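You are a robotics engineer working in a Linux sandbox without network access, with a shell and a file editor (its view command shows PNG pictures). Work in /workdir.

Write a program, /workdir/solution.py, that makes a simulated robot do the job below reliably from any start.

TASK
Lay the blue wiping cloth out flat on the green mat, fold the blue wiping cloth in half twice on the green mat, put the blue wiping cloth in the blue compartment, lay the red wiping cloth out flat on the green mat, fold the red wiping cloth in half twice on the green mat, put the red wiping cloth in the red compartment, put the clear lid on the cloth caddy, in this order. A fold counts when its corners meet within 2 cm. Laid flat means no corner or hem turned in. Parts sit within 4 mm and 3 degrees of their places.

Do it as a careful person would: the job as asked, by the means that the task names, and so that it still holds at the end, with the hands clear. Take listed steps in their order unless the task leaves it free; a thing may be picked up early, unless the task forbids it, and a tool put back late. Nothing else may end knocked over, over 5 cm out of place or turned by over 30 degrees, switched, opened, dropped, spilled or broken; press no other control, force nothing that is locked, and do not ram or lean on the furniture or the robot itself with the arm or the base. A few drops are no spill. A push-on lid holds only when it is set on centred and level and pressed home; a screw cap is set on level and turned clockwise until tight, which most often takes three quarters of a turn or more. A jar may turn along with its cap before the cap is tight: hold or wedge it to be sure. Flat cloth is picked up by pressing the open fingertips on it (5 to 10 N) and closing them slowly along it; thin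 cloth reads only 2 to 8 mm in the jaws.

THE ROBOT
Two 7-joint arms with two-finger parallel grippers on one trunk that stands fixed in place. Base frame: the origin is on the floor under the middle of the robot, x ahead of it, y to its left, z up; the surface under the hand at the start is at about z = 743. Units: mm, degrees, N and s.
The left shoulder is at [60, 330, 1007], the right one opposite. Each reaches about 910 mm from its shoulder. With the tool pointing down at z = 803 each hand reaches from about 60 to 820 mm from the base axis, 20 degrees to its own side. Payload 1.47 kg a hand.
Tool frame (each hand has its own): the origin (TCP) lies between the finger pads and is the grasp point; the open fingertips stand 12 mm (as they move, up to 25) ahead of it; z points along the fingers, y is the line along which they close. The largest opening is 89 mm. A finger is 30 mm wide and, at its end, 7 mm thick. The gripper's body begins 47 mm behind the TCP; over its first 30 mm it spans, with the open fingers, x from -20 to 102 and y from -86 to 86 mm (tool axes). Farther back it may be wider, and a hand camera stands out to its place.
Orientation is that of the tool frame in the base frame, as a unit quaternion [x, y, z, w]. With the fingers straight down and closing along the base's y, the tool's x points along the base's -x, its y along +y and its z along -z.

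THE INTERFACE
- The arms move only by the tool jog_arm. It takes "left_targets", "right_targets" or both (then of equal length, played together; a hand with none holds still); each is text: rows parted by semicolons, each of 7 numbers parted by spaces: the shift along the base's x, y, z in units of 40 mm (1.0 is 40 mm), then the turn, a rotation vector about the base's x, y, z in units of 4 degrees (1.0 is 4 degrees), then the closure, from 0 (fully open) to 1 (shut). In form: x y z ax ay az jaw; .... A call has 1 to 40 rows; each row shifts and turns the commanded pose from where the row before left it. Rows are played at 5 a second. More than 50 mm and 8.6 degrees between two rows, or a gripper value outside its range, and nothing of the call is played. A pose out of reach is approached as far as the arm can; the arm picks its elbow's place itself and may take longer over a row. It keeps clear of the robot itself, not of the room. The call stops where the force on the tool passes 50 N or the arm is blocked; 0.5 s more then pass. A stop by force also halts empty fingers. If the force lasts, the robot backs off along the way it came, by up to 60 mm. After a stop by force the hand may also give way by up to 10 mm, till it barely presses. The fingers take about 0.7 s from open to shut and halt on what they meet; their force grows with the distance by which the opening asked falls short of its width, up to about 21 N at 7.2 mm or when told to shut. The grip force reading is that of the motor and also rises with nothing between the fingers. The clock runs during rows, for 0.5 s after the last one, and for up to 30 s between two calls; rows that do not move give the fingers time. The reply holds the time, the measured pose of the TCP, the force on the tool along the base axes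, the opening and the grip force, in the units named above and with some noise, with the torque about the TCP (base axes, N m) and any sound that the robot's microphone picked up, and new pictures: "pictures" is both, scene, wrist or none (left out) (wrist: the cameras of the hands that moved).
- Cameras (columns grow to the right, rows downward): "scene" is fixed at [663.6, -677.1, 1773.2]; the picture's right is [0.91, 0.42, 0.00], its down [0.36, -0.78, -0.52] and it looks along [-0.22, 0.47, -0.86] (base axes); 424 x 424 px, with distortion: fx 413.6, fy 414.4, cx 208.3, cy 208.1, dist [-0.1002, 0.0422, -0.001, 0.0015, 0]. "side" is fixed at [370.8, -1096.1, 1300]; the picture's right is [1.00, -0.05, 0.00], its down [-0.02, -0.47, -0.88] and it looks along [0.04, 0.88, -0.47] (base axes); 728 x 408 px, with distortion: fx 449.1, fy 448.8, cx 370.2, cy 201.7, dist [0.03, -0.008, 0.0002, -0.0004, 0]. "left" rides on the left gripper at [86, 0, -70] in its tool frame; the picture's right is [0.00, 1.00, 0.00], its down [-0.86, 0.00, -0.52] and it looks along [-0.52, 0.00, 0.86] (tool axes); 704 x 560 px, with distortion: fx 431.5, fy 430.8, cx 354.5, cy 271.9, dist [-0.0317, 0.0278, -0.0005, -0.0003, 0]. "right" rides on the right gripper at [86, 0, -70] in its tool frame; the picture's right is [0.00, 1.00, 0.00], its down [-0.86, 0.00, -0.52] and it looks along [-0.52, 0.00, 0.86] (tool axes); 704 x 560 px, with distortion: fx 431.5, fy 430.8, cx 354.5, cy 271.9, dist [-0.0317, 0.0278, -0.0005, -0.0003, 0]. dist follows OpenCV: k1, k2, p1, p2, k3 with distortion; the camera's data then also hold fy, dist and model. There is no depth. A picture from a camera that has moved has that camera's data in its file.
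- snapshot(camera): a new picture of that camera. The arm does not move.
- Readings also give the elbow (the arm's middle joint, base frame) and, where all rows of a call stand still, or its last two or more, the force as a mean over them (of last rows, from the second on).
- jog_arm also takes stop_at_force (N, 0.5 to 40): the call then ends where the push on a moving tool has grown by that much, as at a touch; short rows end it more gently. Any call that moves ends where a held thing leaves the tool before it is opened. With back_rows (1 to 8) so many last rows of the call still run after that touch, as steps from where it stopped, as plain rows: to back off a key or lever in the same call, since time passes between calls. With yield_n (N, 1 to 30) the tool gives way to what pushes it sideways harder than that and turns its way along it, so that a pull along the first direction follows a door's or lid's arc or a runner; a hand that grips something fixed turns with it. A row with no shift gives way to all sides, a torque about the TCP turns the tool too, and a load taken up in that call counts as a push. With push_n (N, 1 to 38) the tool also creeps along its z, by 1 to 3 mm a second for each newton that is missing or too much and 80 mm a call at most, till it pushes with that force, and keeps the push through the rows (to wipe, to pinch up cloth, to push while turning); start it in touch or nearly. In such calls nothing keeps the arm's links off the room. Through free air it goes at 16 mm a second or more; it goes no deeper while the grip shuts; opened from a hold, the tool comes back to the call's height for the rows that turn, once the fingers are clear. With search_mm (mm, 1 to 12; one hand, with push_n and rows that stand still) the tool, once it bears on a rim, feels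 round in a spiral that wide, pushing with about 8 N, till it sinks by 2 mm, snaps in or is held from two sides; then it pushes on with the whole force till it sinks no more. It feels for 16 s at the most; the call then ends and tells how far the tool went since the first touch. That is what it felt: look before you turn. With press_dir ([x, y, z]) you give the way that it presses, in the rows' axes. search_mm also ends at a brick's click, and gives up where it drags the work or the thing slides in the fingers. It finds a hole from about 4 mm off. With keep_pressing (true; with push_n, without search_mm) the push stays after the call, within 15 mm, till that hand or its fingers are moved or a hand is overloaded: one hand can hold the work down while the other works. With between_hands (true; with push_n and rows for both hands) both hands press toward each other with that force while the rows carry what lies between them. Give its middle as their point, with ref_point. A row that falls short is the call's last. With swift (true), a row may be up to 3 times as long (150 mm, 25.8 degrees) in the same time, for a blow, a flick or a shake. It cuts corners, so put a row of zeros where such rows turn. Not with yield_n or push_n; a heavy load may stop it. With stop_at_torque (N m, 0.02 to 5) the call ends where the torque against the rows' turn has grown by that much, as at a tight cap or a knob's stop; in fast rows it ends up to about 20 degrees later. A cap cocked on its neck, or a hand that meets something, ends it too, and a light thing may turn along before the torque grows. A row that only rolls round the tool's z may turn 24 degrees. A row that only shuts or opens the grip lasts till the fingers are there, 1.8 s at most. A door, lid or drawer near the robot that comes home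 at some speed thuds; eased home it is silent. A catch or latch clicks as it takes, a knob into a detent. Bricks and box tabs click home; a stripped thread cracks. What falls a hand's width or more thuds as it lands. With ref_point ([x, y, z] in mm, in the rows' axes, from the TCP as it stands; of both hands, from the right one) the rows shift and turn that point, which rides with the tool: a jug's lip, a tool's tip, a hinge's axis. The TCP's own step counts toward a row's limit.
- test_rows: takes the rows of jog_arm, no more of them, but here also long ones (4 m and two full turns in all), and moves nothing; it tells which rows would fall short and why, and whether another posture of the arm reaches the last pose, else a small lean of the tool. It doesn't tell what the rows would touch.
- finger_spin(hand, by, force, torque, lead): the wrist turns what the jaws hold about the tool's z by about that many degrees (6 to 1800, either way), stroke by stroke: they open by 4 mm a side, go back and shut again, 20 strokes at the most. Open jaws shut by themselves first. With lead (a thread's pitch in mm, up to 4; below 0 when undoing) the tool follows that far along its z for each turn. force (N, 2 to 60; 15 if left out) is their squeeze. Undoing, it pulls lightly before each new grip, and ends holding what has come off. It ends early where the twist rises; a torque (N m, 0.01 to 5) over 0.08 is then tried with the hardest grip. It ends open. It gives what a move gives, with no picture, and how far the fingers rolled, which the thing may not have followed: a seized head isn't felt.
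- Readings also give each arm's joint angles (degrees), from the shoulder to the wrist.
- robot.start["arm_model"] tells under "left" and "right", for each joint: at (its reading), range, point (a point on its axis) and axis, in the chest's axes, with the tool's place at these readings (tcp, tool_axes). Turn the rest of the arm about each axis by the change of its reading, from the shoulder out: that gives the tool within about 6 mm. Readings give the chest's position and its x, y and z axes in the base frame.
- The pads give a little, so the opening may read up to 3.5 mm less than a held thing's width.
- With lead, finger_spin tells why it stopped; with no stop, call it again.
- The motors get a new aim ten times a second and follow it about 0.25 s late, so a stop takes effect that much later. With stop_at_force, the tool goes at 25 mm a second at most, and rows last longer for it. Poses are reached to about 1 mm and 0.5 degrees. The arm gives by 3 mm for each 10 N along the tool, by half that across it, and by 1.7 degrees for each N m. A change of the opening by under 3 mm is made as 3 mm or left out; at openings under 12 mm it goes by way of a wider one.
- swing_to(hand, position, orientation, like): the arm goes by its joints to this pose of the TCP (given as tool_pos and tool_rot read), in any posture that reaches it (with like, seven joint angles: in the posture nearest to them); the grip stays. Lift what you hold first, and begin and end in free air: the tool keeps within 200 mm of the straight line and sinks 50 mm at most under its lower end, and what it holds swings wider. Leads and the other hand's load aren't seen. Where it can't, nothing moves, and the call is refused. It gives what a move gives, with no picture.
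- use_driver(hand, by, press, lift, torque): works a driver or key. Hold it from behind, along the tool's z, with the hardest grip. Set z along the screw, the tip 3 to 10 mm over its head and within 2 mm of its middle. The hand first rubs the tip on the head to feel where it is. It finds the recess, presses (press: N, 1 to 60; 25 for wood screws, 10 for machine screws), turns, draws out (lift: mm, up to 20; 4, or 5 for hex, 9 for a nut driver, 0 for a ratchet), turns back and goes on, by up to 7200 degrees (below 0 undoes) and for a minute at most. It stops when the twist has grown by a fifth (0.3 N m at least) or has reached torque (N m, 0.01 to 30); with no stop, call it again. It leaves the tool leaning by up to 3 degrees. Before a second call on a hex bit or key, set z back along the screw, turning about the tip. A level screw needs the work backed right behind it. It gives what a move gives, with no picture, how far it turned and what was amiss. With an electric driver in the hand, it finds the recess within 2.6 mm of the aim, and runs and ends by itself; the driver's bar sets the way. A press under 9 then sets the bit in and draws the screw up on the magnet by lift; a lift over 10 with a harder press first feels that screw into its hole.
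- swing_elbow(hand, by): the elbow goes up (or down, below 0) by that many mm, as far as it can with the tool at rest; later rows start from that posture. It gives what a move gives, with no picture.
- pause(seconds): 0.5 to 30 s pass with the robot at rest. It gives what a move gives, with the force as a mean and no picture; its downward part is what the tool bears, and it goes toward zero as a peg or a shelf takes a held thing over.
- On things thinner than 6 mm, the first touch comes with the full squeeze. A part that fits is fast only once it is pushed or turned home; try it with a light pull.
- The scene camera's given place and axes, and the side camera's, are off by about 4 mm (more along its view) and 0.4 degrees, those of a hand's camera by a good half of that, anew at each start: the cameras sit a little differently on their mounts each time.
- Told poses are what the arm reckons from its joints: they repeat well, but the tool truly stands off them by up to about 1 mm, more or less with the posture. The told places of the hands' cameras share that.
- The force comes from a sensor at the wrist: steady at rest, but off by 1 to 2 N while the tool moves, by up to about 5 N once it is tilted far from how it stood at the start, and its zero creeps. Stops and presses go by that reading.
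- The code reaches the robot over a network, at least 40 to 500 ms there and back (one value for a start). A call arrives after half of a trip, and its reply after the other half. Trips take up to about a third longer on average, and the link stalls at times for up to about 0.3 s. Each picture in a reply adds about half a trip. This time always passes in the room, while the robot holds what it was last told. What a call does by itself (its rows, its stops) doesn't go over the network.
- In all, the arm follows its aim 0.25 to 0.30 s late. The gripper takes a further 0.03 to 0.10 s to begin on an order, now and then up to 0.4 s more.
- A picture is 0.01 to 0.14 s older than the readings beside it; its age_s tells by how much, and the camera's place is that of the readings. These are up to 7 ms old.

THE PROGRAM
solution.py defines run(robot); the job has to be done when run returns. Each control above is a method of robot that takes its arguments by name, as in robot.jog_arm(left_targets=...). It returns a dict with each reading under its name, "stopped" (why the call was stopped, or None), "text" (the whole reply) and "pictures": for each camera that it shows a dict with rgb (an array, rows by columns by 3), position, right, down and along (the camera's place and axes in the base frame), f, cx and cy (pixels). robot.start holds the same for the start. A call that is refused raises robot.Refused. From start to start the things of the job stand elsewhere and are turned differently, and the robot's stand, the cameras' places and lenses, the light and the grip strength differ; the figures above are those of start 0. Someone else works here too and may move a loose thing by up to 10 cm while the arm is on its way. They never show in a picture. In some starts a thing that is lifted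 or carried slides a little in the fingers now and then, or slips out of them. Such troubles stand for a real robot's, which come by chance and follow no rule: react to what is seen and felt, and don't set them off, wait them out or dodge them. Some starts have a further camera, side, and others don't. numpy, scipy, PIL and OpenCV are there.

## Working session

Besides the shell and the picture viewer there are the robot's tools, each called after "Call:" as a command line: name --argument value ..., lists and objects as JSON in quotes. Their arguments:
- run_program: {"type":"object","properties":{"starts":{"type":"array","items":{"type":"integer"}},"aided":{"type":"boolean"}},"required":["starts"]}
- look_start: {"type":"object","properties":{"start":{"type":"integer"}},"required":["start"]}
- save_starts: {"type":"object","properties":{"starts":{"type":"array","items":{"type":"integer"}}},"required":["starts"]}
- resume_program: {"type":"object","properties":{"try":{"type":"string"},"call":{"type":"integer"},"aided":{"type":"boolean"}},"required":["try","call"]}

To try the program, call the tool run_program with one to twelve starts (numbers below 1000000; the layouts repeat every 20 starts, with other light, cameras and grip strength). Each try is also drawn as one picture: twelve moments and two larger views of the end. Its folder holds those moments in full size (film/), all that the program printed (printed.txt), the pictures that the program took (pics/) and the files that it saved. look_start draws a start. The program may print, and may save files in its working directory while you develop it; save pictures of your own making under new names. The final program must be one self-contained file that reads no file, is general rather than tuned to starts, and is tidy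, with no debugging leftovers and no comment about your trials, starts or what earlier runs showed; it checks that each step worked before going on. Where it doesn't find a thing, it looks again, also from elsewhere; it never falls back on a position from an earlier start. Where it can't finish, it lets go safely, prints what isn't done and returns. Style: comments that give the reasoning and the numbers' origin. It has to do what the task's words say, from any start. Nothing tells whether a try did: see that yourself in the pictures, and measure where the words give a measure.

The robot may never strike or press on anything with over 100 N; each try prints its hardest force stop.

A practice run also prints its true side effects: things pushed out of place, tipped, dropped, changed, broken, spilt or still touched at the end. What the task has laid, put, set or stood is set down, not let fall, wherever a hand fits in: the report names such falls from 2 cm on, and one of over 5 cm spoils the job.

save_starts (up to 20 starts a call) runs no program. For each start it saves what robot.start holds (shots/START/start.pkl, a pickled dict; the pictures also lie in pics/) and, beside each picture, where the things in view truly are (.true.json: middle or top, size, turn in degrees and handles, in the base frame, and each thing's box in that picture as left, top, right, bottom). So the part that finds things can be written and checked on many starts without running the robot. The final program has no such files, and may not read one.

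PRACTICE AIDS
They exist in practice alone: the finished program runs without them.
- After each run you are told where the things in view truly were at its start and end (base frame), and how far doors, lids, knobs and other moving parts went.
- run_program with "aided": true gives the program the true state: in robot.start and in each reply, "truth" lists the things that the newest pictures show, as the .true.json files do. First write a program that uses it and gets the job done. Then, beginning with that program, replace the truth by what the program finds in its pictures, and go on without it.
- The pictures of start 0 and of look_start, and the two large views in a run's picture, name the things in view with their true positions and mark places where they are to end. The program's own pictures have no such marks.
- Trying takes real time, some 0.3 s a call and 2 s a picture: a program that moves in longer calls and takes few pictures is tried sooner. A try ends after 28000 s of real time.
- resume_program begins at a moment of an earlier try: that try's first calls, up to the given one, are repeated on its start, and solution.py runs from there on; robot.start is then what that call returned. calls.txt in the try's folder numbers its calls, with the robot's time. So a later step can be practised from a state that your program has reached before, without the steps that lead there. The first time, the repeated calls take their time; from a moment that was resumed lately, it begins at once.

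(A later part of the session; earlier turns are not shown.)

```bash
cd /workdir; cat src/b_vision.py
```

```text
# ---------------------------------------------------------------- vision

SIDE = 274.0        # a cloth's side, measured on one that lies flat
SEEN = SIDE + 7     # the same in an outline, which takes in some blur and shadow
CELL = SIDE / 4     # its white stripes part it into 4 by 4 squares
STRIPE = 5.4        # their width; each square has one along two of its sides


def project(shot, points):
    """Pixels of base-frame points; points that the lens model cannot place get -9."""
    d = np.asarray(points, float) - shot["position"]
    depth = d @ shot["along"]
    x, y = d @ shot["right"] / np.maximum(depth, 1), d @ shot["down"] / np.maximum(depth, 1)
    k1, k2, p1, p2, k3 = shot.get("dist", np.zeros(5))
    r = x * x + y * y
    gain = 1 + r * (k1 + r * (k2 + r * k3))
    u = shot["cx"] + shot["f"] * (x * gain + 2 * p1 * x * y + p2 * (r + 2 * x * x))
    v = shot["cy"] + shot.get("fy", shot["f"]) * (y * gain + p1 * (r + 2 * y * y) + 2 * p2 * x * y)
    return np.where(((depth < 1) | (r > 1.6))[..., None], -9.0, np.stack([u, v], -1))


def rays(shot, pixels):
    """Base-frame directions of pixels."""
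    lens = np.array([[shot["f"], 0, shot["cx"]], [0, shot.get("fy", shot["f"]), shot["cy"]], [0, 0, 1]])
    flat = cv2.undistortPoints(np.asarray(pixels, float).reshape(-1, 1, 2), lens,
                               np.asarray(shot.get("dist", np.zeros(5)), float))[:, 0]
    return shot["along"] + flat[:, :1] * shot["right"] + flat[:, 1:] * shot["down"]


def finger_mask(shot):
    """The part of a hand camera's picture that its own fingers cover."""
    mask = np.zeros(shot["rgb"].shape[:2], np.uint8)
    if "hand" in shot:
        tip, axes, opening = shot["hand"]
        end = 2 - tip_shortfall(opening)
        for side in (1, -1):
            # 30 mm wide, and thicker toward the knuckle than the 7 mm at the end.
            box = [[x, side * (opening / 2 + y), z] for x in (-17, 17)
                   for y, z in ((-2, end), (10, end), (-2, -62), (34, -62), (18, end - 25))]
            d = (tip + np.array(box) @ axes.T) - shot["position"]
            pixels = np.stack([d @ shot["right"], d @ shot["down"]], 1) / (d @ shot["along"])[:, None]
            pixels = pixels * shot["f"] + [shot["cx"], shot["cy"]]
            cv2.fillConvexPoly(mask, cv2.convexHull(pixels.astype(np.int32)), 1)
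    return mask


def colour_mask(rgb, colour):
    """Ratios of the channels, so that shade and exposure drop out."""
    r, g, b = (cv2.GaussianBlur(rgb.astype(np.float32), (0, 0), 0.7) + 2).transpose(2, 0, 1)
    if colour == "blue":
        return (b > 1.4 * r) & (b > 1.13 * g) & (b > 28)
    if colour == "red":
        # Green no higher than a little over blue keeps orange things out.
        return (r > 1.6 * g) & (r > 1.5 * b) & (g < 1.6 * b) & (r > 32)
    return (g > 1.25 * r) & (g > 1.08 * b) & (g > 20)


def disc(size):
    return cv2.getStructuringElement(cv2.MORPH_ELLIPSE, (size, size))


class TopView:
    """A picture laid onto a plane (level, or rising along y by `tilt`), a pixel a mm, indexed [x, y]."""

    def __init__(self, shot, centre, half=(330, 380), z=MAT_Z + 1.5, tilt=0.0):
        self.shot = shot
        self.origin = np.round(np.asarray(centre, float) - half)
        x, y = np.meshgrid(*(self.origin[i] + np.arange(2 * half[i]) for i in (0, 1)), indexing="ij")
        run, rise = np.multiply.outer(heading(tilt), y - centre[1])
        pixels = project(shot, np.stack([x, centre[1] + run, z + rise], -1)).astype(np.float32)
        self.rgb = cv2.remap(shot["rgb"], pixels, None, cv2.INTER_LINEAR)
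        free = 1 - finger_mask(shot)
        free[:1], free[-1:], free[:, :1], free[:, -1:] = 0, 0, 0, 0
        self.seen = cv2.remap(free, pixels, None, cv2.INTER_NEAREST)
        self.seen[:1], self.seen[-1:], self.seen[:, :1], self.seen[:, -1:] = 0, 0, 0, 0
        # Stripes and hems are near grey, the cloth between them is not.
        smooth = cv2.GaussianBlur(self.rgb.astype(np.float32), (0, 0), 0.8) + 2
        self.greyness = smooth.min(2) / smooth.max(2)
        self.stripes = cv2.morphologyEx(self.greyness, cv2.MORPH_TOPHAT, disc(13))
        # In this light a pale line stands out from red and from blue alike.
        self.light = np.log(self.rgb.min(2) + self.rgb.mean(2) + 16).astype(np.float32)

    def sample(self, layer, points):
        index = np.moveaxis(np.asarray(points, float) - self.origin, -1, 0)
        return map_coordinates(layer.astype(np.float32), index, order=1)

    def patches(self, mask, least=1500):
        """The connected parts of a mask with their holes filled, largest first."""
        mask = cv2.morphologyEx(mask.astype(np.uint8) & self.seen, cv2.MORPH_OPEN, disc(3))
        mask = cv2.morphologyEx(mask, cv2.MORPH_CLOSE, disc(11))  # bridges the 5 mm stripes
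        found = cv2.findContours(mask, cv2.RETR_EXTERNAL, cv2.CHAIN_APPROX_NONE)[0]
        found = sorted((c for c in found if cv2.contourArea(c) >= least), key=cv2.contourArea)
        return [Patch(self, c) for c in found[::-1]]

    def cloths(self, colour):
        body = colour_mask(self.rgb, colour)
        green = colour_mask(self.rgb, "green")
        # A pale hem shows only against the mat: it is what lies between the two colours.
        near = [cv2.dilate(m.astype(np.uint8), disc(13)) > 0 for m in (body, green)]
        table = cv2.morphologyEx((~body & ~green).astype(np.uint8), cv2.MORPH_OPEN, disc(13)) > 0
        return self.patches(body | (near[0] & near[1] & ~green & ~table))


class Patch:
    """An outline in a top view. It runs anticlockwise, so the inside is on its left."""

    def __init__(self, view, contour):
        self.view = view
        self.mask = np.zeros(view.seen.shape, np.uint8)
        cv2.drawContours(self.mask, [contour], -1, 1, -1)
        self.area = float(self.mask.sum())
        self.centre = np.argwhere(self.mask).mean(0) + view.origin
        points = contour[:, 0, ::-1].astype(float) + view.origin
        if np.sum(points[:, 0] * np.roll(points[:, 1], -1) - points[:, 1] * np.roll(points[:, 0], -1)) < 0:
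            points = points[::-1]
        # Smoothed over the pixel steps, with a point each millimetre.
        points = sum(np.roll(points, k, 0) for k in range(-2, 3)) / 5
        run = np.concatenate([[0], np.cumsum(np.linalg.norm(np.diff(points, axis=0), axis=1))])
        self.outline = np.stack([np.interp(np.arange(run[-1]), run, points[:, i]) for i in (0, 1)], 1)
        self.hidden = view.sample(cv2.erode(view.seen, disc(9)), self.outline) < 0.5
        self.whole = self.hidden.sum() < 12

    def box(self):
        """Smallest rectangle round it: centre, the axis nearest to x, size along and across that."""
        centre, size, angle = cv2.minAreaRect(self.outline.astype(np.float32))
        axis, size = np.array([np.cos(np.radians(angle)), np.sin(np.radians(angle))]), np.array(size)
        if abs(axis[0]) < abs(axis[1]):
            axis, size = across(axis), size[::-1]
        return np.array(centre), axis * np.sign(axis[0]), size

    def square(self):
        """Corners of a four-sided patch, where its sides meet: near left, far left, far right, near right."""
        centre, axis, size = self.box()
        local = (self.outline - centre) @ np.stack([axis, across(axis)], 1) / (size / 2)
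        sides = []
        for k, sign in ((0, -1), (1, 1), (0, 1), (1, -1)):
            points = self.outline[(sign * local[:, k] > 0.6) & (abs(local[:, 1 - k]) < 0.8)]
            sides.append(fit_line(points) if len(points) > 10 else
                         (centre + sign * size[k] / 2 * (axis, across(axis))[k], (across(axis), axis)[k]))
        return np.array([crossing(*sides[k], *sides[(k + 1) % 4]) for k in range(4)])

    def tips(self):
        """The same corners as they lie: a slack side draws its corner in from where the sides meet."""
        nearest = [np.linalg.norm(self.outline - end, axis=1).argmin() for end in self.square()]
        return np.array([crossing(*fit_line(self.stretch(i + 6, i + 30)), *fit_line(self.stretch(i - 6, i - 30)))
                         for i in nearest])

    def flaws(self):
        """The most that a corner is cut off, and the deepest dent in a side."""
        ends = self.square()
        cut = max(np.linalg.norm(self.outline - end, axis=1).min() for end in ends)
        depth = np.min([abs((self.outline - end) @ across(unit(side)))
                        for end, side in zip(ends, np.roll(ends, -1, 0) - ends)], 0)
        return float(cut), float(depth.max())

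    def stripe(self, point, along):
        """The middle of the stripe that runs `along` within 20 mm of the point."""
        aside, run = np.arange(-20, 20.1, 0.5), np.arange(-14.0, 15.0, 2.0)
        points = point + aside[:, None, None] * across(along) + run[:, None] * along
        grey = np.median(self.view.sample(self.view.greyness, points), 1)
        peak = np.clip(grey - (np.median(grey) + grey.max()) / 2, 1e-9, None)
        return point + peak @ aside / peak.sum() * across(along)

    def wide_hem(self, way):
        """Of the hems toward `way` and away from it, one is a full stripe wide: the way to that one."""
        offset, whites = self.outline - self.centre, []
        between = abs(offset @ across(way)) < 0.35 * np.ptp(offset @ across(way))
        for side in (way, -way):
            edge = self.outline[between & (offset @ side > 0)]
            grey = self.view.sample(self.view.greyness, edge - np.arange(-1.0, 11.0)[:, None, None] * side)
            whites.append(np.median(np.clip(grey - grey[-1], 0, None).sum(0)))
        return way if whites[0] > whites[1] else -way

    def halfway(self, point, along):
        """The cloth's middle line near the point: the edge of the middle stripe toward the wide hem."""
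        return self.stripe(point, along) + STRIPE / 2 * self.wide_hem(across(along))

    def stretch(self, first, last):
        return self.outline[np.arange(first, last, 1 if last > first else -1) % len(self.outline)]

    def plain_round(self, point):
        """How far from the point the nearest stripe is, hems apart; 15 stray pixels do not count."""
        inner = cv2.erode(self.mask & self.view.seen, disc(15)) > 0
        marks = np.argwhere(inner & (self.view.stripes > 0.13)) + self.view.origin
        return min([CELL, *np.sort(np.linalg.norm(marks - point, axis=1))[15:16]])

    def corners(self):
        """The outline's sharp outward bends."""
        ahead, behind = (np.roll(self.outline, k, 0) - self.outline for k in (-22, 22))
        angle = np.degrees(np.arctan2(ahead[:, 0] * behind[:, 1] - ahead[:, 1] * behind[:, 0],
                                      (ahead * behind).sum(1))) % 360
        least = np.min([np.roll(angle, k) for k in range(-20, 21)], 0)
        return [Corner(self, i) for i in np.flatnonzero((angle == least) & (angle < 135))
                if not self.hidden[i]]

    def hems(self):
        """Long straight runs of the outline from an own corner: (doubt, first end, last end)."""
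        corners, found = self.corners(), []
        for corner in corners:
            for sense in (1, -1) if corner.doubt < 4 else ():
                points = self.stretch(corner.index, corner.index + sense * int(SEEN + 25))
                hidden = self.hidden[(corner.index + sense * np.arange(len(points))) % len(self.hidden)]
                run = 0
                for k in range(60, len(points), 4):
                    bow = abs((points[:k] - points[0]) @ across(unit(points[k] - points[0]))).max()
                    bend = unit(points[k] - points[k - 12]) @ unit(points[k] - points[0])
                    if bow > 16 or bend < 0.8 or hidden[k]:
                        break
                    run = k
                end, doubt = points[run], 5.0
                for other in corners:
                    if length(other.place - points[run]) < 14:
                        end, doubt = other.place, min(other.doubt, 5.0)
                missing = SEEN - length(end - corner.place)
                if -14 < missing < 75:
                    found.append((corner.doubt + doubt + abs(missing) / 7, *(corner.place, end)[::sense]))
        return found

    def foothold(self, wish, ridge, opening, room=24):
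        """The place nearest to `wish` where both open fingertips stand on the cloth."""
        shifts = np.mgrid[-room:room + 1:2, -room:room + 1:2].reshape(2, -1).T
        shifts = shifts[np.argsort(np.linalg.norm(shifts, axis=1))]
        cover = []
        for side in (1, -1):
            sole = [u * ridge + side * (opening / 2 + v) * across(ridge)
                    for u in np.linspace(-14, 14, 8) for v in (1, 4, 7)]
            cover.append(self.view.sample(self.mask, wish + shifts[:, None] + np.array(sole)).mean(1))
        cover = np.minimum(*cover)
        return wish + shifts[np.argmax(cover >= min(0.85, cover.max()))]


def fit_line(points):
    """Middle and direction (first to last) of points."""
    middle = points.mean(0)
    way = np.linalg.svd(points - middle, full_matrices=False)[2][0]
    return middle, way * np.sign(way @ (points[-1] - points[0]))


def crossing(a, way_a, b, way_b):
    return a + way_a * np.linalg.lstsq(np.stack([way_a, -way_b], 1), b - a, rcond=None)[0][0]


class Corner:
    """A bend of a cloth's outline, and how much it looks like one of the cloth's own corners."""

    def __init__(self, patch, index):
        self.index = index
        self.place = patch.outline[index]
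        (a, self.ahead), (b, self.behind) = (fit_line(patch.stretch(index + 6 * s, index + 48 * s)) for s in (1, -1))
        self.inward = unit(self.ahead + self.behind)
        meet = crossing(a, self.ahead, b, self.behind)
        if abs(self.ahead @ self.behind) < 0.77 and length(meet - self.place) < 8:
            self.place = meet
        near = patch.stretch(index - 10, index + 11)
        bend = np.degrees(np.arccos(np.clip(unit(near[0] - near[10]) @ unit(near[20] - near[10]), -1, 1)))
        # An own corner is sharp and a whole cell from any stripe; no other place is more than half a cell.
        self.doubt = (CELL - patch.plain_round(self.place)) / 11 + max(0.0, bend - 90) / 28


def stripe_cross(view, near, way):
    """Middle and axis (about along `way`) of the cross of stripes on a packet's top layer, or None."""
    run, aside = np.arange(-44.0, 45.0, 4.0), np.arange(-34.0, 34.5)
    stripes, best = maximum_filter(view.stripes, 3), (0.04, None)
    for turn in range(-24, 25, 2):
        axis = heading(turn) @ [way, across(way)]
        arms = [view.sample(stripes, near + aside[:, None, None] * a + run[:, None] * across(a)) for a in (axis, across(axis))]
        arms = [np.convolve(np.quantile(arm, 0.25, axis=1), np.ones(5) / 5, "same") for arm in arms]
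        middle = near + aside[arms[0].argmax()] * axis + aside[arms[1].argmax()] * across(axis)
        best = max(best, (np.sqrt(arms[0].max() * arms[1].max()), (middle, axis)), key=lambda b: b[0])
    return best[1]


def layers_apart(view, inside, ways, room):
    """How far apart the corners of a cloth's layers lie.

    From the point `inside` on the top layer, 48 mm from its edges, each of the two `ways` leads out over
    the layers' ends, within the mask `room`. Each end shows as a fine line, pale or dark.
    """
    deep, run, gaps = np.arange(110.0), np.arange(-12.0, 12.5), []
    for way, aside in (ways, ways[::-1]):
        lines = []
        for slant in np.linspace(-0.36, 0.36, 9):
            points = inside + (deep[:, None] + slant * run)[..., None] * way + (run + 20)[:, None] * aside
            crease = sum(k * view.sample(view.light, points + u * way) for k, u in ((1, 0), (-0.5, 2.5), (-0.5, -2.5)))
            lines.append(abs(np.median(crease * view.sample(room, points), 1)))
        ends = deep[np.max(lines, 0) > 0.12]  # ends give 0.15 or more, creases and grain 0.06 at most
        gaps.append(max(np.ptp(ends) - 9, 0.0) if len(ends) else 0.0)  # one hem is 9 mm wide in this filter
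    # The ends part farther toward the corner than where they are seen.
    return float(1.1 * np.hypot(*gaps) + 3)


def packet_gap(view, near, way, room):
    """The same for a packet whose loose ends lie toward `way`; infinite if its top layer is flapped over."""
    cross = stripe_cross(view, near, way)
    if cross is None:
        return np.inf
    middle, ways = cross[0], np.array([cross[1], across(cross[1])])
    plain = np.stack(np.meshgrid(*[np.r_[-38:-12, 13:39]] * 2), -1)
    fine = cv2.GaussianBlur(view.light, (0, 0), 0.8) - cv2.GaussianBlur(view.light, (0, 0), 2.5)
    # Between its stripes a smooth layer has next to no sharp pixels; a flap's edge makes over 100.
    if (abs(view.sample(fine, middle + plain @ ways)) > 0.05).sum() > 100:
        return np.inf
    return layers_apart(view, middle + 14 * ways.sum(0), ways, room)


LID = np.array([366.0, 184.0])  # the lid and the caddy's rim, measured in top views
RIM_Z = TABLE_Z + 50            # this and the lid's heights were measured by touch
SEAT_Z = RIM_Z - 7              # the lid stands on a 7 mm lip, which goes down inside the rim
PLATE = 10.0                    # the lid's top over the foot of that lip
KNOB = 30.0                     # the middle of its knob's head over the same; it is as wide


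def fit_rim(view, centre, turns, search):
    """Centre and turn of the lid-sized rectangle with the sharpest edges near a guess."""
    light = np.log(view.rgb.astype(np.float32).mean(2) + 8)
    seen, best = cv2.erode(view.seen, disc(9)), (-1.0, centre, 0.0)
    for turn in turns:
        axes, score, middle = (heading(turn), across(heading(turn))), 1.0, np.array(centre, float)
        for k, (out, along) in enumerate((axes, axes[::-1])):
            # Both edges are searched a little farther than `search`, as the size is known to 2 mm.
            deep = np.arange(-search - 3, search + 3.5, 0.5)
            run = np.linspace(-0.4, 0.4, 40) * LID[1 - k]
            edges = []
            for side in (1, -1):
                points = centre + (side * LID[k] / 2 + deep)[:, None, None] * out + run[:, None] * along
                step = view.sample(light, points + out) - view.sample(light, points - out)
                edges.append(abs(np.median(step * view.sample(seen, points), 1)))
            pairs = np.sqrt(np.outer(*edges)) * (abs(deep[:, None] - deep) <= 3)
            i, j = np.unravel_index(pairs.argmax(), pairs.shape)
            score, middle = score * np.sqrt(pairs[i, j]), middle + (deep[i] + deep[j]) / 2 * out
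        best = max(best, (score, middle, float(turn)), key=lambda b: b[0])
    return best[1], best[2], best[0]


def knobs_in(view):
    """Places that look like the lid's knob: 30 mm wide with a dark outline (its top may shine)."""
    light = np.log(view.rgb.astype(np.float32).max(2) + 40)
    radius = np.hypot(*np.mgrid[-30:31, -30:31])
    sector = np.degrees(np.arctan2(*np.mgrid[-30:31, -30:31])) % 360 // 45

    def mean(layer, k, low, high):
        part = ((sector == k) & (radius > low) & (radius < high)).astype(np.float32)
        return cv2.filter2D(layer, -1, part / part.sum())

    # The outline has to show all the way round, which rules out edges and corners of dark things.
    darkest = cv2.erode(light, disc(5))
    contrast = np.min([mean(light, k, 21, 27) - mean(darkest, k, 12, 15) for k in range(8)], 0)
    contrast *= cv2.erode(view.seen, disc(55))
    peaks = np.argwhere((contrast == cv2.dilate(contrast, disc(41))) & (contrast > 0.42))  # a knob has 0.6 or more
    ways, reach = np.stack([heading(a) for a in range(0, 360, 10)]), np.arange(11.0, 20.0, 0.25)
    for peak in sorted(peaks, key=lambda p: -contrast[tuple(p)])[:3]:
        place = peak + view.origin
        for _ in range(2):
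            rise = np.gradient(view.sample(light, place + reach[:, None, None] * ways), axis=0)
            place = place + 2 * (reach[rise.argmax(0)] @ ways) / len(ways)
        yield place, contrast[tuple(peak)]


def caddy_in(shot, near):
    """Centre and turn of the open caddy, or None."""
    view = TopView(shot, near, (330, 260), RIM_Z)
    floors = [view.patches(colour_mask(view.rgb, colour), 12000) for colour in ("blue", "red")]
    pairs = [(a.box()[0], b.box()[0]) for a in floors[0] for b in floors[1] if 130 < length(a.centre - b.centre) < 200]
    if not pairs:
        return None
    blue, red = pairs[0]
    turn = (np.degrees(np.arctan2(*(red - blue)[::-1])) + 90) % 180 - 90
    # The floors lie deeper than the rim, so they seem nearer to the camera's foot than they are.
    eye = shot["position"]
    centre = eye[:2] + ((blue + red) / 2 - eye[:2]) * (eye[2] - MAT_Z) / (eye[2] - RIM_Z)
    centre, turn, _ = fit_rim(view, centre, turn + np.arange(-5, 5.1, 0.25), 7)
    return np.array([*centre, turn])


def lid_in(shot, near):
    """Centre, turn and tilt of the lid: on the table, on the caddy, or leaning on it; or None."""
    best = (0.02, None)  # in log light its edges step by 0.1 or more, the knob's outline by 0.6
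    # Leaning on the caddy's long wall, it is tilted by 16 degrees at least and 33 at most.
    for foot, tilt in ((TABLE_Z, 0), (SEAT_Z + 3, 0), *((TABLE_Z + 92 * heading(t)[1], t) for t in (18, 24, 30))):
        upright, back = heading(tilt)
        for knob, contrast in knobs_in(TopView(shot, near, (250, 220), foot + KNOB * upright)):
            centre = knob + [0, (KNOB - PLATE) * back]
            view = TopView(shot, centre, (220, 220), foot + PLATE * upright, tilt)
            turn = fit_rim(view, centre, np.arange(-45, 45, 1.5), 5)[1]
            turn, sharpness = fit_rim(view, centre, turn + np.arange(-1.5, 1.6, 0.25), 5)[1:]
            best = max(best, (sharpness * contrast, np.array([*centre, turn, tilt])), key=lambda b: b[0])
    return best[1]
```

```bash
cd /workdir; cat dev/t11.py; cat dev/log.py; cat dev/mk.sh; cat dev/dry.py; cat dev/show.py
```

```text
# batch harness: the real loop with its own gates (gross ones only), every step recorded
LOG['arms'] = None
_fc = Job.find_cloth
def find_cloth(self, *a, **k):
    c = _fc(self, *a, **k); LOG['seenpic'] = LOG['n']
    if LOG.get('pending') and c is not None:
        kind, d = LOG.pop('pending'); rec(kind, pic=LOG['n'], colour=LOG['colour'], **d)
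        if kind == 'f2': print('R', kind, d['v'], '%.0f' % spread(self.arms), layers(self.arms) if own(self.arms) is not None else '')
        if kind == 'f1': print('R', kind, d['v'], [ints(q) for q in pairs(self.arms)])
        if kind == 'unfurl': print('R', kind, d['v'], d['before']['open'], '->', d['after']['open'])
        if kind in ('hem', 'smooth'): print('R', kind, d['v'], 'way', d['way'], d['before']['open'], '->', d['after']['open'], 'cut %.0f' % c.flaws()[0], 'flat' if self.is_flat(c) else '')
    return c
Job.find_cloth = find_cloth
def stepped(name, kind, **choices):
    f = getattr(Job, name)
    def g(self, *a):
        v = vary(**choices); REC.clear(); snap(self.arms, 'before'); n = LOG['seenpic']
        r = f(self, *a); snap(self.arms, 'after')
        if r is not False: LOG['pending'] = kind, dict(V=dict(V), v=v + (' cut0 %.0f' % a[0].flaws()[0] if kind == 'smooth' else ''), pic0=n, way=a[1] if kind == 'hem' else 0, **REC)
        return r
    setattr(Job, name, g)
stepped('lay_by_hem', 'hem'); stepped('smooth_corner', 'smooth'); stepped('fold_first', 'f1'); stepped('unfurl', 'unfurl')
stepped('fold_second', 'f2', over=[10, 18], rows=[2, 5])
for n in ('scoop', 'turn_over', 'drop_end', 'iron'): traced(Handling, n, lambda s, n, r: say(s.arms, '   ' + n, _tips(s)))
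_cm = Job.corners_meet
Job.corners_meet = lambda s, gap: _cm(s, gap) or gap < 42
_tp = Job.take_packet
def take_packet(self, packet):
    REC.clear(); REC['v'] = vary(sdeep=[56, 62, 62]); snap(self.arms, 'before'); REC['pic0'] = LOG['seenpic']
    print('     take', REC['v'])
    try: return _tp(self, packet)
    finally: snap(self.arms, 'hang')
Job.take_packet = take_packet
_is = Job.is_stowed
def is_stowed(self, floor):
    snap(self.arms, 'after'); r = _is(self, floor)
    rec('stow', V=V, pic=LOG['n'], colour=LOG['colour'], **REC)
    print('R stow', REC.get('v'), r, '%.0f' % spread(self.arms), layers(self.arms) if own(self.arms) is not None else '')
    return r
Job.is_stowed = is_stowed
def run(robot):
    job = Job(robot); arms = LOG['arms'] = job.arms; random.seed(os.urandom(8)); print(os.getcwd())
    LOG['cap'] = 3300
    try:
        job.find_mat(); print('mat', job.mat.round(1), arms.camera_error)
        for c in ('blue', 'red'):
            LOG['colour'] = c; job.put_away(c)
        job.close_caddy(); print('DONE')
    except Late: print('LATE')
    except Exception: fail()
    print('real %.0f sim %.0f' % (time.time() - LOG['t0'], arms.reading['time_s']))


# ---- dev logging (not part of the final program)
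import pickle, time, traceback, builtins
def print(*a, **k):
    with open('log.txt', 'a') as f: builtins.print(*a, **k, file=f)
LOG = dict(n=0, t0=time.time(), colour='blue', pinch=None, F=None, seenpic=0)
def _thing(arms, name):
    return next((t for t in (arms.reading.get('truth') or []) if t['name'] == name), None)
def _cloth(arms):
    return _thing(arms, LOG['colour'] + ' wiping cloth')
def say(arms, *a):
    t = _cloth(arms)
    print('%3.0fs' % arms.reading['time_s'], *a, *([] if t is None or 'own_corners' not in t else [' '.join('%d,%d,%d' % (k[0], k[1], k[2] - 743) for k in t['own_corners']), t.get('lies_open')]))
_picture = Arms.picture
def picture(self, camera):
    shot = _picture(self, camera); LOG['n'] += 1
    pickle.dump((shot, _cloth(self), {h: self.tip(h) for h in HANDS}, LOG['colour'], self.reading.get('truth')), open('k_%02d.pkl' % LOG['n'], 'wb'))
    say(self, 'pic', LOG['n'], camera)
    return shot
Arms.picture = picture
_pinch = Handling.pinch
def pinch(self, holds, *a, **k):
    LOG['pinch'] = holds
    pickle.dump(holds, open('p_%02d.pkl' % LOG['n'], 'wb'))
    try: _pinch(self, holds, *a, **k)
    finally: print('     pinch', *['%s %s y%.0f w%.1f' % (h[0], np.round(v[0]).astype(int).tolist(), v[1], self.arms.width(h)) for h, v in holds.items()], 'F', LOG.get('F'))
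Handling.pinch = pinch
_touch = Handling.touch
def touch(self, holds, *a, **k):
    r = _touch(self, holds, *a, **k); LOG['F'] = [(float(self.arms.force(h)[2]), round(float(self.arms.tip(h)[2]) - 743, 1)) for h in holds]; return r
Handling.touch = touch

def fail():
    print(''.join(traceback.format_exc().splitlines(True)[-4:]), end='')

_init = Arms.__init__
def init(self, robot):
    class R:
        def __getattr__(_, name):
            f = getattr(robot, name)
            if name not in ('jog_arm', 'swing_elbow'): return f
            def g(**k):
                t = time.time(); r = f(**k)
                open('times.txt', 'a').write('%s %.1f sim %.1f real %.1f %s\n' % (name, r['time_s'], r['time_s'] - self.reading['time_s'], time.time() - t, r['stopped'] or ''))
                return r
            return g
    _init(self, R())
Arms.__init__ = init
print('clock', time.strftime('%H:%M:%S'))

def shape(tag, cloth):
    q = cloth.square()
    print('     %s box %s area %.3f short %s' % (tag, cloth.box()[2].round(), cloth.area / SIDE ** 2, [int(np.linalg.norm(cloth.outline - k, axis=1).min()) for k in q]))

import os, random, itertools
def own(arms):
    t = _cloth(arms)
    return None if t is None or 'own_corners' not in t else np.array(t['own_corners'], float)
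def pairs(arms):
    "lower minus upper, for the best pairing"
    k = own(arms)
    if k is None: return []
    best = min((((0, 1), (2, 3)), ((0, 3), (1, 2))), key=lambda q: sum(length(k[a] - k[b]) for a, b in q))
    best = sorted(best, key=lambda ab: -k[list(ab), 1].mean())
    return [(k[a] - k[b]) * (1 if k[a][2] < k[b][2] else -1) for a, b in best]
def spread(arms):
    k = own(arms)
    return 999 if k is None else max(length(a - b) for a, b in itertools.combinations(k, 2))
def meas(c):
    s, (cut, dent) = c.sides(), c.flaws()
    return 'sides %s cut %.0f dent %.0f skew %.0f area %.3f at %s %+.0f' % (s.round().astype(int).tolist(), cut, dent, c.skew(), c.area / SEEN ** 2, c.centre.round().astype(int).tolist(), np.degrees(np.arcsin(c.box()[1][1])))
def traced(cls, name, after=None):
    f = getattr(cls, name)
    def g(self, *a, **k):
        if after is None: say(self.arms, '>>', name)
        r = f(self, *a, **k)
        if after: after(self, name, r)
        return r
    setattr(cls, name, g)
for n in ('unfurl', 'fold_first', 'fold_second', 'carry_in', 'take_back', 'recover', 'close_caddy'): traced(Job, n)
traced(Job, 'find_cloth', lambda s, n, r: print('     seen', r and meas(r)))
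traced(Job, 'lay_by_hem', lambda s, n, r: say(s.arms, '<< lay_by_hem'))
traced(Job, 'hem_holds', lambda s, n, r: print('     hem way', r and r[1:]))
def _tips(s): return ' '.join('%s(%d,%d,%d)w%.1f' % (h[0], *(s.arms.tip(h) - [0, 0, 743]), s.arms.width(h)) for h in HANDS if s.arms.pose[h][6] == 0)
_lay = Handling.lay
def lay(self, *a, **k):
    say(self.arms, '   hang', _tips(self)); _lay(self, *a, **k); say(self.arms, '   laid', _tips(self))
Handling.lay = lay
_move = Arms.move
class Late(BaseException): pass
def move(self, ways, *a, **k):
    if time.time() - LOG['t0'] > LOG.get('cap', 1e9): raise Late
    try: return _move(self, ways, *a, **k)
    except FellShort:
        print('SHORT', {h: (ints(np.atleast_2d(w)[-1]), ints(self.pose[h]), ints(self.reading[h + '_joint angles'])) for h, w in ways.items()}, [ints(self.reading[h + '_elbow']) for h in HANDS]); raise
Arms.move = move
def vary(**choices):
    V.update({k: random.choice(v) for k, v in choices.items()})
    return ' '.join('%s=%g' % (k, V[k]) for k in choices)
def ints(v): return np.round(v).astype(int).tolist()

import json
REC = {}
def rec(kind, **k):
    with open('rec.jsonl', 'a') as f: f.write(json.dumps(dict(kind=kind, **k), default=lambda o: np.round(o, 1).tolist()) + '\n')
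def snap(arms, tag):
    REC[tag] = dict(k=own(arms), tips={h: [*arms.tip(h), arms.width(h)] for h in HANDS if arms.pose[h][6] == 0}, t=arms.reading['time_s'], open=(_cloth(arms) or {}).get('lies_open'))
def lay(self, hands, way, points, **k):
    arms = self.arms
    say(arms, '   hang', _tips(self)); snap(arms, 'hang'); REC['pinch'] = LOG['pinch']; REC['F'] = LOG['F']
    _lay(self, hands, way, points, **k); say(arms, '   laid', _tips(self)); snap(arms, 'laid')
Handling.lay = lay

def layers(arms):
    "corners by rising height, about their mean"
    k = own(arms); k = k[np.argsort(k[:, 2], kind='stable')]
    return ints(k - k.mean(0))

def _sides(self):
    tips = self.tips(); return np.linalg.norm(np.roll(tips, -1, 0) - tips, axis=1)
def _skew(self):
    tips = self.tips(); return (length(tips[0] - tips[2]) - length(tips[1] - tips[3])) / np.sqrt(2)
Patch.sides, Patch.skew = _sides, _skew
#!/bin/bash
cd /workdir; cat src/*.py "$@" > solution.py; python3 -m py_compile solution.py
import sys, glob, pickle, traceback, os
sys.path.insert(0, '/workdir/dev'); from mock import Mock
exec(''.join(open(f).read() for f in sorted(glob.glob('/workdir/src/*.py'))))
if os.environ.get('DEV'):
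    os.makedirs('/tmp/dry', exist_ok=True); sys.argv[2:] = [os.path.abspath(f) for f in sys.argv[2:]]
    _src = ''.join(open(f).read() for f in os.environ['DEV'].split()); os.chdir('/tmp/dry'); _print = print; exec(_src); _dprint = print
import builtins
def load(f):
    shot, t, tips, col, T = pickle.load(open(f, 'rb'))
    rob = Mock(); rob.r['truth'] = rob.start['truth'] = T; job = Job(rob); rob.shot = shot
    if os.environ.get('DEV'): LOG['arms'] = job.arms; LOG['colour'] = col
    s = f.split('_start')[1].split('/')[0]
    import json
    job.mat = np.array(next(x for x in json.load(open('/workdir/shots/%d/pics/000_scene.true.json' % (int(s) % 20)))['things'] if x['name'] == 'green mat')['top'][:2])
    job.mat_size = np.array([380., 350]); job.middle = job.mat + [-12.0, np.clip(-0.1 * job.mat[1], -8, 8)]
    job.look('right', job.mat)
    return job, job.cloth_in(TopView(shot, job.mat), col), t
if __name__ == '__main__':
  for f in sys.argv[2:]:
    job, cloth, t = load(f)
    try:
        t0 = job.arms.reading['time_s']
        exec(sys.argv[1]); builtins.print(f[-24:], 'ok %.0fs' % (job.arms.reading['time_s'] - t0))
    except Exception: builtins.print(f[-24:], ''.join(traceback.format_exc().splitlines(True)[-4:]))
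import sys, pickle, glob, os
exec(''.join(open(f).read() for f in sorted(glob.glob('/workdir/src/*.py'))))
ims = []; sz = int(sys.argv[2]); R = int(os.environ.get('R', 230))
for f in sys.argv[3:]:
    shot, t, tips, col, _ = pickle.load(open(f, 'rb'))
    if shot['along'][2] > -0.8:
        im = cv2.resize(shot['rgb'][:, 72:632, ::-1], (sz, sz), interpolation=cv2.INTER_AREA)
    else:
        c = shot['position'][:2] + shot['along'][:2] * (743 - shot['position'][2]) / shot['along'][2]
        v = TopView(shot, c); Ps = v.cloths(col)
        P = min(Ps, key=lambda p: length(p.centre - c)) if Ps else None
        if P is not None: c = (P.outline.min(0) + P.outline.max(0)) / 2
        v = TopView(shot, c, (R, R)); Ps = v.cloths(col)
        im = v.rgb[:, :, ::-1].copy(); im[v.seen == 0] //= 3
        px = lambda p: (int(round(p[1] - v.origin[1])), int(round(p[0] - v.origin[0])))
        if t and 'own_corners' in t:
            for k in t['own_corners']: cv2.circle(im, px(k), 7, (0, 255, 255), 1)
        if Ps and not os.environ.get('PLAIN'):
            P = min(Ps, key=lambda p: length(p.centre - c))
            for k in P.corners(): cv2.putText(im, '%.1f' % k.doubt, px(k.place - 22 * k.inward + [4, -12]), 0, 0.6, (0, 0, 0), 2)
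        g = f.replace('k_', 'p_')
        if os.path.exists(g):
            for h, (xy, yaw, *_) in pickle.load(open(g, 'rb')).items():
                r = np.array([np.cos(np.radians(yaw)), np.sin(np.radians(yaw))])
                for s in (1, -1): cv2.line(im, px(xy + s * 21 * across(r) - 15 * r), px(xy + s * 21 * across(r) + 15 * r), (255, 0, 255), 3)
        im = cv2.resize(im, (sz, sz), interpolation=cv2.INTER_AREA)
    cv2.putText(im, f.split('/')[-2].replace('_start', ' s') + ' ' + f[-6:-4] + (' %.2f' % t['lies_open'] if t and 'lies_open' in t else ''), (4, 14), 0, 0.45, (0, 255, 255), 1)
    ims.append(im)
cols = int(sys.argv[1])
while len(ims) % cols: ims.append(np.zeros_like(ims[0]))
cv2.imwrite('/workdir/t.png', np.vstack([np.hstack(ims[i:i + cols]) for i in range(0, len(ims), cols)]))
```

```bash
cd /workdir; for s in 61 71; do echo == $s; grep -n -B14 -A8 "Trouble: " runs/074_start$s/log.txt | grep -v "^--" | cut -c1-220 | head -70; done
```

```text
== 61
60-211s pic 13 right 340,-96,1 345,177,1 611,181,3 611,-90,1 0.96
61-     seen sides [264, 271, 270, 273] cut 4 dent 3 skew -10 area 0.945 at [475, 42] +0
62-R hem  way -1 0.93 -> 0.96 cut 4 flat
63-211s >> fold_first 340,-96,1 345,177,1 611,181,3 611,-90,1 0.96
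64-     pinch l [478, 156] y89 w2.6 r [475, -71] y-271 w2.6 F [(7.6, 1.6), (4.6, 1.4)]
65-225s    hang l(309,155,150)w2.6 r(308,-75,151)w2.6 299,-100,32 291,176,33 310,180,28 307,-93,27 0.12
66-229s    laid l(500,155,12)w2.6 r(499,-75,12)w2.6 381,-99,2 381,175,2 393,180,1 392,-93,1 0.48
67-236s pic 14 right 381,-99,2 381,175,2 393,180,1 392,-93,1 0.5
68-     seen sides [139, 287, 139, 275] cut 6 dent 5 skew -4 area 0.499 at [449, 40] +0
69-R f1  [[12, 5, -1], [11, 6, -1]]
70-236s >> fold_second 381,-99,2 381,175,2 393,180,1 392,-93,1 0.5
71-                ~~~~~^^^^^^^^^^^^^^^^^^^^^
72-  File "solution.py", line 243, in move
73-    raise Trouble(reply["stopped"])
74:<run_path>.Trouble: stopped in row 5 (right hand): the force on the tool passed its limit at 50 N (the readings are from after the stop); the commanded pose is now the measured one
75-253s >> recover 389,-74,1 403,163,2 414,168,1 395,-91,1 0.47
76-262s pic 15 right 414,24,2 416,271,-1 427,277,-2 425,5,1 0.47
77-     seen sides [129, 265, 118, 268] cut 17 dent 13 skew -6 area 0.467 at [482, 138] -1
78-262s >> unfurl 414,24,2 416,271,-1 427,277,-2 425,5,1 0.47
79-     pinch l [523, 254] y88 w2.6 F [(6.4, -0.5)]
80-282s pic 16 right 445,27,142 496,117,291 495,132,293 465,33,133 0.11
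81-286s    hang l(396,-115,295)w2.6 356,-162,77 408,-107,212 408,-94,207 380,-151,66 0.1
82-292s    laid l(397,309,9)w2.6 356,64,1 399,266,-2 397,286,-2 368,68,1 0.35
== 71
49-174s pic 14 right 559,-111,1 572,155,1 303,176,1 293,-96,11 0.98
50-     seen sides [276, 269, 275, 278] cut 6 dent 4 skew 2 area 0.987 at [431, 31] -4
51-R smooth  cut0 10 way 0 0.98 -> 0.98 cut 6 flat
52-174s >> fold_first 559,-111,1 572,155,1 303,176,1 293,-96,11 0.98
53-     pinch l [438, 147] y87 w2.9 r [427, -84] y-273 w2.9 F [(5.7, 1.5), (5.2, 1.4)]
54-188s    hang l(302,159,147)w2.9 r(302,-77,152)w2.9 303,-98,30 289,165,27 288,178,28 281,-95,37 0.12
55-192s    laid l(493,159,9)w2.9 r(493,-77,13)w2.9 392,-100,1 376,166,3 373,177,4 380,-96,13 0.49
56-199s pic 15 right 392,-100,1 377,166,3 373,177,4 380,-96,13 0.51
57-     seen sides [136, 291, 141, 281] cut 6 dent 4 skew -0 area 0.515 at [442, 39] +1
58-R f1  [[4, -11, -1], [12, -4, -12]]
59-199s >> fold_second 392,-100,1 377,166,3 373,177,4 380,-96,13 0.51
60-                ~~~~~^^^^^^^^^^^^^^^^^^^^^
61-  File "solution.py", line 243, in move
62-    raise Trouble(reply["stopped"])
63:<run_path>.Trouble: stopped in row 5 (right hand): the force on the tool passed its limit at 50 N (the readings are from after the stop); the commanded pose is now the measured one
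64-216s >> recover 402,-100,1 371,159,3 361,166,5 380,-76,9 0.49
65-224s pic 16 right 389,-6,1 342,254,-1 331,258,-1 362,13,11 0.5
66-     seen sides [129, 270, 149, 243] cut 15 dent 11 skew 11 area 0.486 at [415, 135] +8
67-224s >> unfurl 389,-6,1 342,254,-1 331,258,-1 362,13,11 0.5
68-     pinch l [435, 257] y98 w2.9 F [(7.1, -0.7)]
69-241s pic 17 right 453,57,90 484,88,222 464,102,296 380,64,139 0.12
70-244s    hang l(348,-114,326)w2.9 371,-124,51 400,-116,184 383,-116,254 299,-113,99 0.11
71-250s    laid l(348,346,9)w2.9 372,69,1 386,227,-2 366,306,-2 301,117,13 0.43
110-401s    hang l(186,198,209)w2.9 r(183,-117,210)w2.9 152,63,51 176,-131,198 203,40,48 176,189,194 0.22
111-405s    laid l(541,198,5)w2.9 r(538,-117,5)w2.9 379,65,1 525,-133,1 404,46,1 522,186,3 0.45
112-410s pic 25 left 376,60,1 525,-132,1 402,44,1 535,158,16 0.45
113-     area 0.43 left
114-     pinch l [410, 65] y133 w2.9 F [(3.6, 2.0)]
115-span 226 -1
116-422s    hang l(727,153,257)w2.9 r(727,-72,258)w2.9 719,169,245 721,-85,244 719,145,246 756,111,80 0.17
117-426s    laid l(359,153,3)w2.9 r(359,-72,3)w2.9 345,171,1 345,-87,1 345,147,0 514,133,35 0.42
118-433s pic 26 right 345,171,1 343,-88,1 345,147,0 516,136,35 0.43
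119-     area 0.40 right
120-     pinch r [510, 154] y-176 w88.4 F [(3.6, 2.0)]
121-                ~~~~~^^^^^^^^^^^^^^^^^^^^^
122-  File "solution.py", line 224, in move
123-    raise Trouble("the hands would touch each other")
124:<run_path>.Trouble: the hands would touch each other
125-433s >> recover 345,171,1 343,-88,1 345,147,0 516,136,35 0.43
126-444s pic 27 right 390,61,1 424,-164,-2 402,36,1 577,64,35 0.43
127-446s pic 28 right 390,61,1 424,-164,-2 402,36,1 577,64,35 0.43
128-     seen sides [218, 212, 114, 244] cut 40 dent 16 skew -74 area 0.429 at [482, -11] +8
129-446s >> unfurl 390,61,1 424,-164,-2 402,36,1 577,64,35 0.43
130-     pinch l [566, 64] y92 w3.3 F [(6.0, 3.0)]
131-464s pic 29 right 418,118,197 406,25,114 443,108,187 442,83,370 0.15
132-467s    hang l(348,-115,321)w3.3 347,-110,144 312,-157,73 363,-119,141 352,-118,318 0.14
```

```bash
cd /workdir; grep -n "seen\|^R\|>>" runs/074_start62/log.txt | cut -c1-200 | tail -50; ls runs/074_start62
```

```text
77:     seen sides [241, 275, 274, 276] cut 23 dent 17 skew 12 area 0.973 at [432, 36] -1
78:R smooth  cut0 21 way 0 0.99 -> 0.98 cut 23 
85:     seen sides [275, 242, 279, 274] cut 22 dent 17 skew -14 area 0.973 at [435, 36] -2
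86:R hem  way -1 0.98 -> 0.98 cut 22 
89:     seen sides [275, 241, 279, 274] cut 23 dent 18 skew -16 area 0.974 at [435, 36] -2
90:R smooth  cut0 22 way 0 0.98 -> 0.98 cut 23 
97:     seen sides [273, 275, 240, 278] cut 23 dent 17 skew 14 area 0.967 at [455, 42] +1
98:R hem  way 1 0.98 -> 0.97 cut 23 
101:     seen sides [273, 275, 242, 273] cut 24 dent 17 skew 15 area 0.964 at [455, 42] +1
102:R smooth  cut0 23 way 0 0.97 -> 0.97 cut 24 
109:     seen sides [277, 275, 275, 245] cut 23 dent 17 skew -15 area 0.967 at [455, 40] -1
110:R hem  way 1 0.97 -> 0.97 cut 23 
113:     seen sides [276, 275, 276, 251] cut 20 dent 15 skew -11 area 0.966 at [448, 46] -0
114:R smooth  cut0 23 way 0 0.97 -> 0.97 cut 20 
121:     seen sides [248, 278, 277, 276] cut 21 dent 15 skew 11 area 0.971 at [435, 32] -2
122:R hem  way -1 0.97 -> 0.98 cut 21 
125:     seen sides [249, 271, 275, 278] cut 21 dent 15 skew 14 area 0.966 at [444, 39] -3
126:R smooth  cut0 21 way 0 0.98 -> 0.98 cut 21 
133:     seen sides [278, 247, 279, 278] cut 22 dent 16 skew -12 area 0.975 at [435, 37] -2
134:R hem  way -1 0.98 -> 0.98 cut 22 
137:     seen sides [278, 255, 269, 278] cut 22 dent 16 skew -15 area 0.973 at [435, 36] -2
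138:R smooth  cut0 22 way 0 0.98 -> 0.98 cut 22 
145:     seen sides [272, 275, 247, 274] cut 22 dent 16 skew 13 area 0.969 at [460, 42] +0
146:R hem  way 1 0.98 -> 0.99 cut 22 
149:     seen sides [273, 275, 247, 273] cut 22 dent 16 skew 14 area 0.968 at [459, 42] +0
150:R smooth  cut0 22 way 0 0.99 -> 0.99 cut 22 
157:     seen sides [273, 274, 274, 250] cut 22 dent 16 skew -11 area 0.972 at [459, 38] +1
158:R hem  way 1 0.99 -> 1.0 cut 22 
161:     seen sides [275, 273, 275, 250] cut 19 dent 14 skew -9 area 0.970 at [451, 45] +1
162:R smooth  cut0 22 way 0 1.0 -> 1.0 cut 19 
169:     seen sides [249, 276, 274, 279] cut 20 dent 15 skew 11 area 0.974 at [435, 34] -2
170:R hem  way -1 1.0 -> 0.99 cut 20 
173:     seen sides [247, 273, 274, 279] cut 20 dent 15 skew 11 area 0.968 at [446, 42] -1
174:R smooth  cut0 20 way 0 0.99 -> 0.98 cut 20 
181:     seen sides [278, 249, 279, 275] cut 22 dent 16 skew -14 area 0.974 at [434, 36] -3
182:R hem  way -1 0.98 -> 0.99 cut 22 
185:     seen sides [278, 255, 270, 276] cut 22 dent 16 skew -15 area 0.971 at [434, 36] -3
186:R smooth  cut0 22 way 0 0.99 -> 0.98 cut 22 
194:     seen sides [273, 277, 250, 270] cut 22 dent 16 skew 11 area 0.969 at [461, 46] -2
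195:R hem  way 1 0.98 -> 0.99 cut 22 
198:     seen sides [273, 277, 247, 270] cut 21 dent 16 skew 13 area 0.966 at [462, 47] -2
199:R smooth  cut0 22 way 0 0.99 -> 0.98 cut 21 
206:     seen sides [274, 276, 275, 250] cut 22 dent 16 skew -13 area 0.973 at [461, 40] -1
207:R hem  way 1 0.98 -> 0.99 cut 22 
210:     seen sides [273, 277, 275, 248] cut 21 dent 15 skew -14 area 0.971 at [461, 39] -1
211:R smooth  cut0 22 way 0 0.99 -> 0.99 cut 21 
218:     seen sides [242, 275, 276, 276] cut 21 dent 15 skew 9 area 0.970 at [437, 35] -1
219:R hem  way -1 0.99 -> 0.99 cut 21 
222:     seen sides [250, 265, 275, 275] cut 21 dent 15 skew 11 area 0.969 at [436, 35] -1
223:R smooth  cut0 21 way 0 0.99 -> 0.99 cut 21 
calls.txt
film
film.png
k_01.pkl
k_02.pkl
k_03.pkl
k_04.pkl
k_05.pkl
k_06.pkl
k_07.pkl
k_08.pkl
k_09.pkl
k_10.pkl
k_11.pkl
k_12.pkl
k_13.pkl
k_14.pkl
k_15.pkl
k_16.pkl
k_17.pkl
k_18.pkl
k_19.pkl
k_20.pkl
k_21.pkl
k_22.pkl
k_23.pkl
k_24.pkl
k_25.pkl
k_26.pkl
k_27.pkl
k_28.pkl
k_29.pkl
k_30.pkl
k_31.pkl
k_32.pkl
k_33.pkl
k_34.pkl
k_35.pkl
k_36.pkl
k_37.pkl
k_38.pkl
k_39.pkl
k_40.pkl
k_41.pkl
k_42.pkl
log.txt
p_04.pkl
p_06.pkl
p_07.pkl
p_09.pkl
p_11.pkl
p_13.pkl
p_15.pkl
p_17.pkl
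p_19.pkl
p_21.pkl
p_23.pkl
p_25.pkl
p_27.pkl
p_29.pkl
p_31.pkl
p_33.pkl
p_35.pkl
p_38.pkl
p_40.pkl
p_42.pkl
pics
printed.txt
rec.jsonl
solution.py
times.txt
```

```bash
cd /workdir; PLAIN=1 R=180 python3 dev/show.py 3 480 runs/074_start62/k_{11,12,16,20,30,42}.pkl; sed -n 40,80p runs/074_start62/log.txt | cut -c1-200
```

```text
132s pic 11 right 308,163,1 351,-84,1 583,-108,2 578,166,1 0.97
     seen sides [270, 275, 247, 272] cut 25 dent 18 skew 16 area 0.961 at [448, 27] +1
R smooth  cut0 21 way 0 0.97 -> 0.97 cut 25 
     hem way (1, 1)
     pinch l [548, 145] y91 w2.4 r [554, -88] y-269 w2.8 F [(7.2, 2.4), (3.6, 1.4)]
148s    hang l(184,156,252)w2.4 r(185,-77,254)w2.8 190,178,17 212,-72,57 190,-97,241 191,176,239 0.1
152s    laid l(542,155,2)w2.4 r(542,-77,2)w2.8 318,175,1 362,-73,1 557,-96,1 557,177,1 0.89
155s << lay_by_hem 321,179,1 363,-72,1 591,-98,2 592,177,1 0.99
160s pic 12 right 321,179,1 363,-72,1 591,-98,2 592,177,1 0.99
     seen sides [270, 276, 250, 265] cut 24 dent 17 skew 18 area 0.960 at [460, 40] +0
R hem  way 1 0.97 -> 0.99 cut 24 
169s    iron  298,156,1 345,-91,1 575,-111,3 568,165,1 0.98
172s pic 13 right 298,156,1 345,-91,1 575,-111,3 568,165,1 0.98
     seen sides [270, 276, 245, 274] cut 23 dent 17 skew 15 area 0.959 at [440, 23] +2
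R smooth  cut0 24 way 0 0.99 -> 0.98 cut 23 
     hem way (1, 0)
     pinch l [320, 128] y182 w2.8 r [547, 135] y-178 w2.4 F [(4.1, 1.2), (3.7, 1.7)]
186s    hang l(184,152,252)w2.8 r(184,-73,254)w2.4 192,174,240 202,135,35 213,-100,21 192,-100,243 0.1
190s    laid l(542,152,2)w2.8 r(542,-73,3)w2.4 557,174,1 337,131,1 311,-99,5 556,-99,1 0.9
193s << lay_by_hem 591,175,1 344,136,1 317,-94,5 590,-100,1 0.98
198s pic 14 right 591,175,1 344,136,1 317,-94,5 590,-100,1 0.98
     seen sides [273, 273, 275, 242] cut 23 dent 17 skew -14 area 0.968 at [457, 37] -0
R hem  way 1 0.98 -> 0.98 cut 23 
209s    iron  590,176,1 343,139,1 314,-92,5 588,-98,1 0.98
214s pic 15 right 590,176,1 343,139,1 314,-92,5 588,-98,1 0.98
     seen sides [273, 273, 275, 244] cut 20 dent 15 skew -12 area 0.968 at [455, 39] -0
R smooth  cut0 23 way 0 0.98 -> 0.98 cut 20 
     hem way (-1, 0)
     pinch l [336, -65] y179 w2.8 r [568, -69] y-181 w2.4 F [(4.1, 0.0), (4.2, 1.5)]
232s    hang l(710,155,252)w2.8 r(710,-76,254)w2.4 714,-91,18 682,155,55 707,181,240 708,-96,239 0.08
236s    laid l(354,154,1)w2.8 r(353,-76,3)w2.4 582,-96,1 540,151,2 341,179,1 339,-96,1 0.89
239s << lay_by_hem 566,-101,1 532,148,2 302,178,3 291,-97,1 0.99
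243s pic 16 right 566,-101,1 532,148,2 302,178,3 291,-97,1 0.99
     seen sides [243, 275, 274, 276] cut 21 dent 16 skew 9 area 0.972 at [432, 36] -1
R hem  way -1 0.98 -> 0.99 cut 21 
254s    iron  566,-101,1 532,147,2 302,178,3 291,-97,1 0.98
259s pic 17 right 566,-101,1 532,147,2 302,178,3 291,-97,1 0.98
     seen sides [241, 275, 274, 276] cut 23 dent 17 skew 12 area 0.973 at [432, 36] -1
R smooth  cut0 21 way 0 0.99 -> 0.98 cut 23 
     hem way (-1, 0)
     pinch l [314, -68] y179 w2.8 r [547, -71] y-181 w2.8 F [(6.5, 0.8), (2.4, 1.9)]
```

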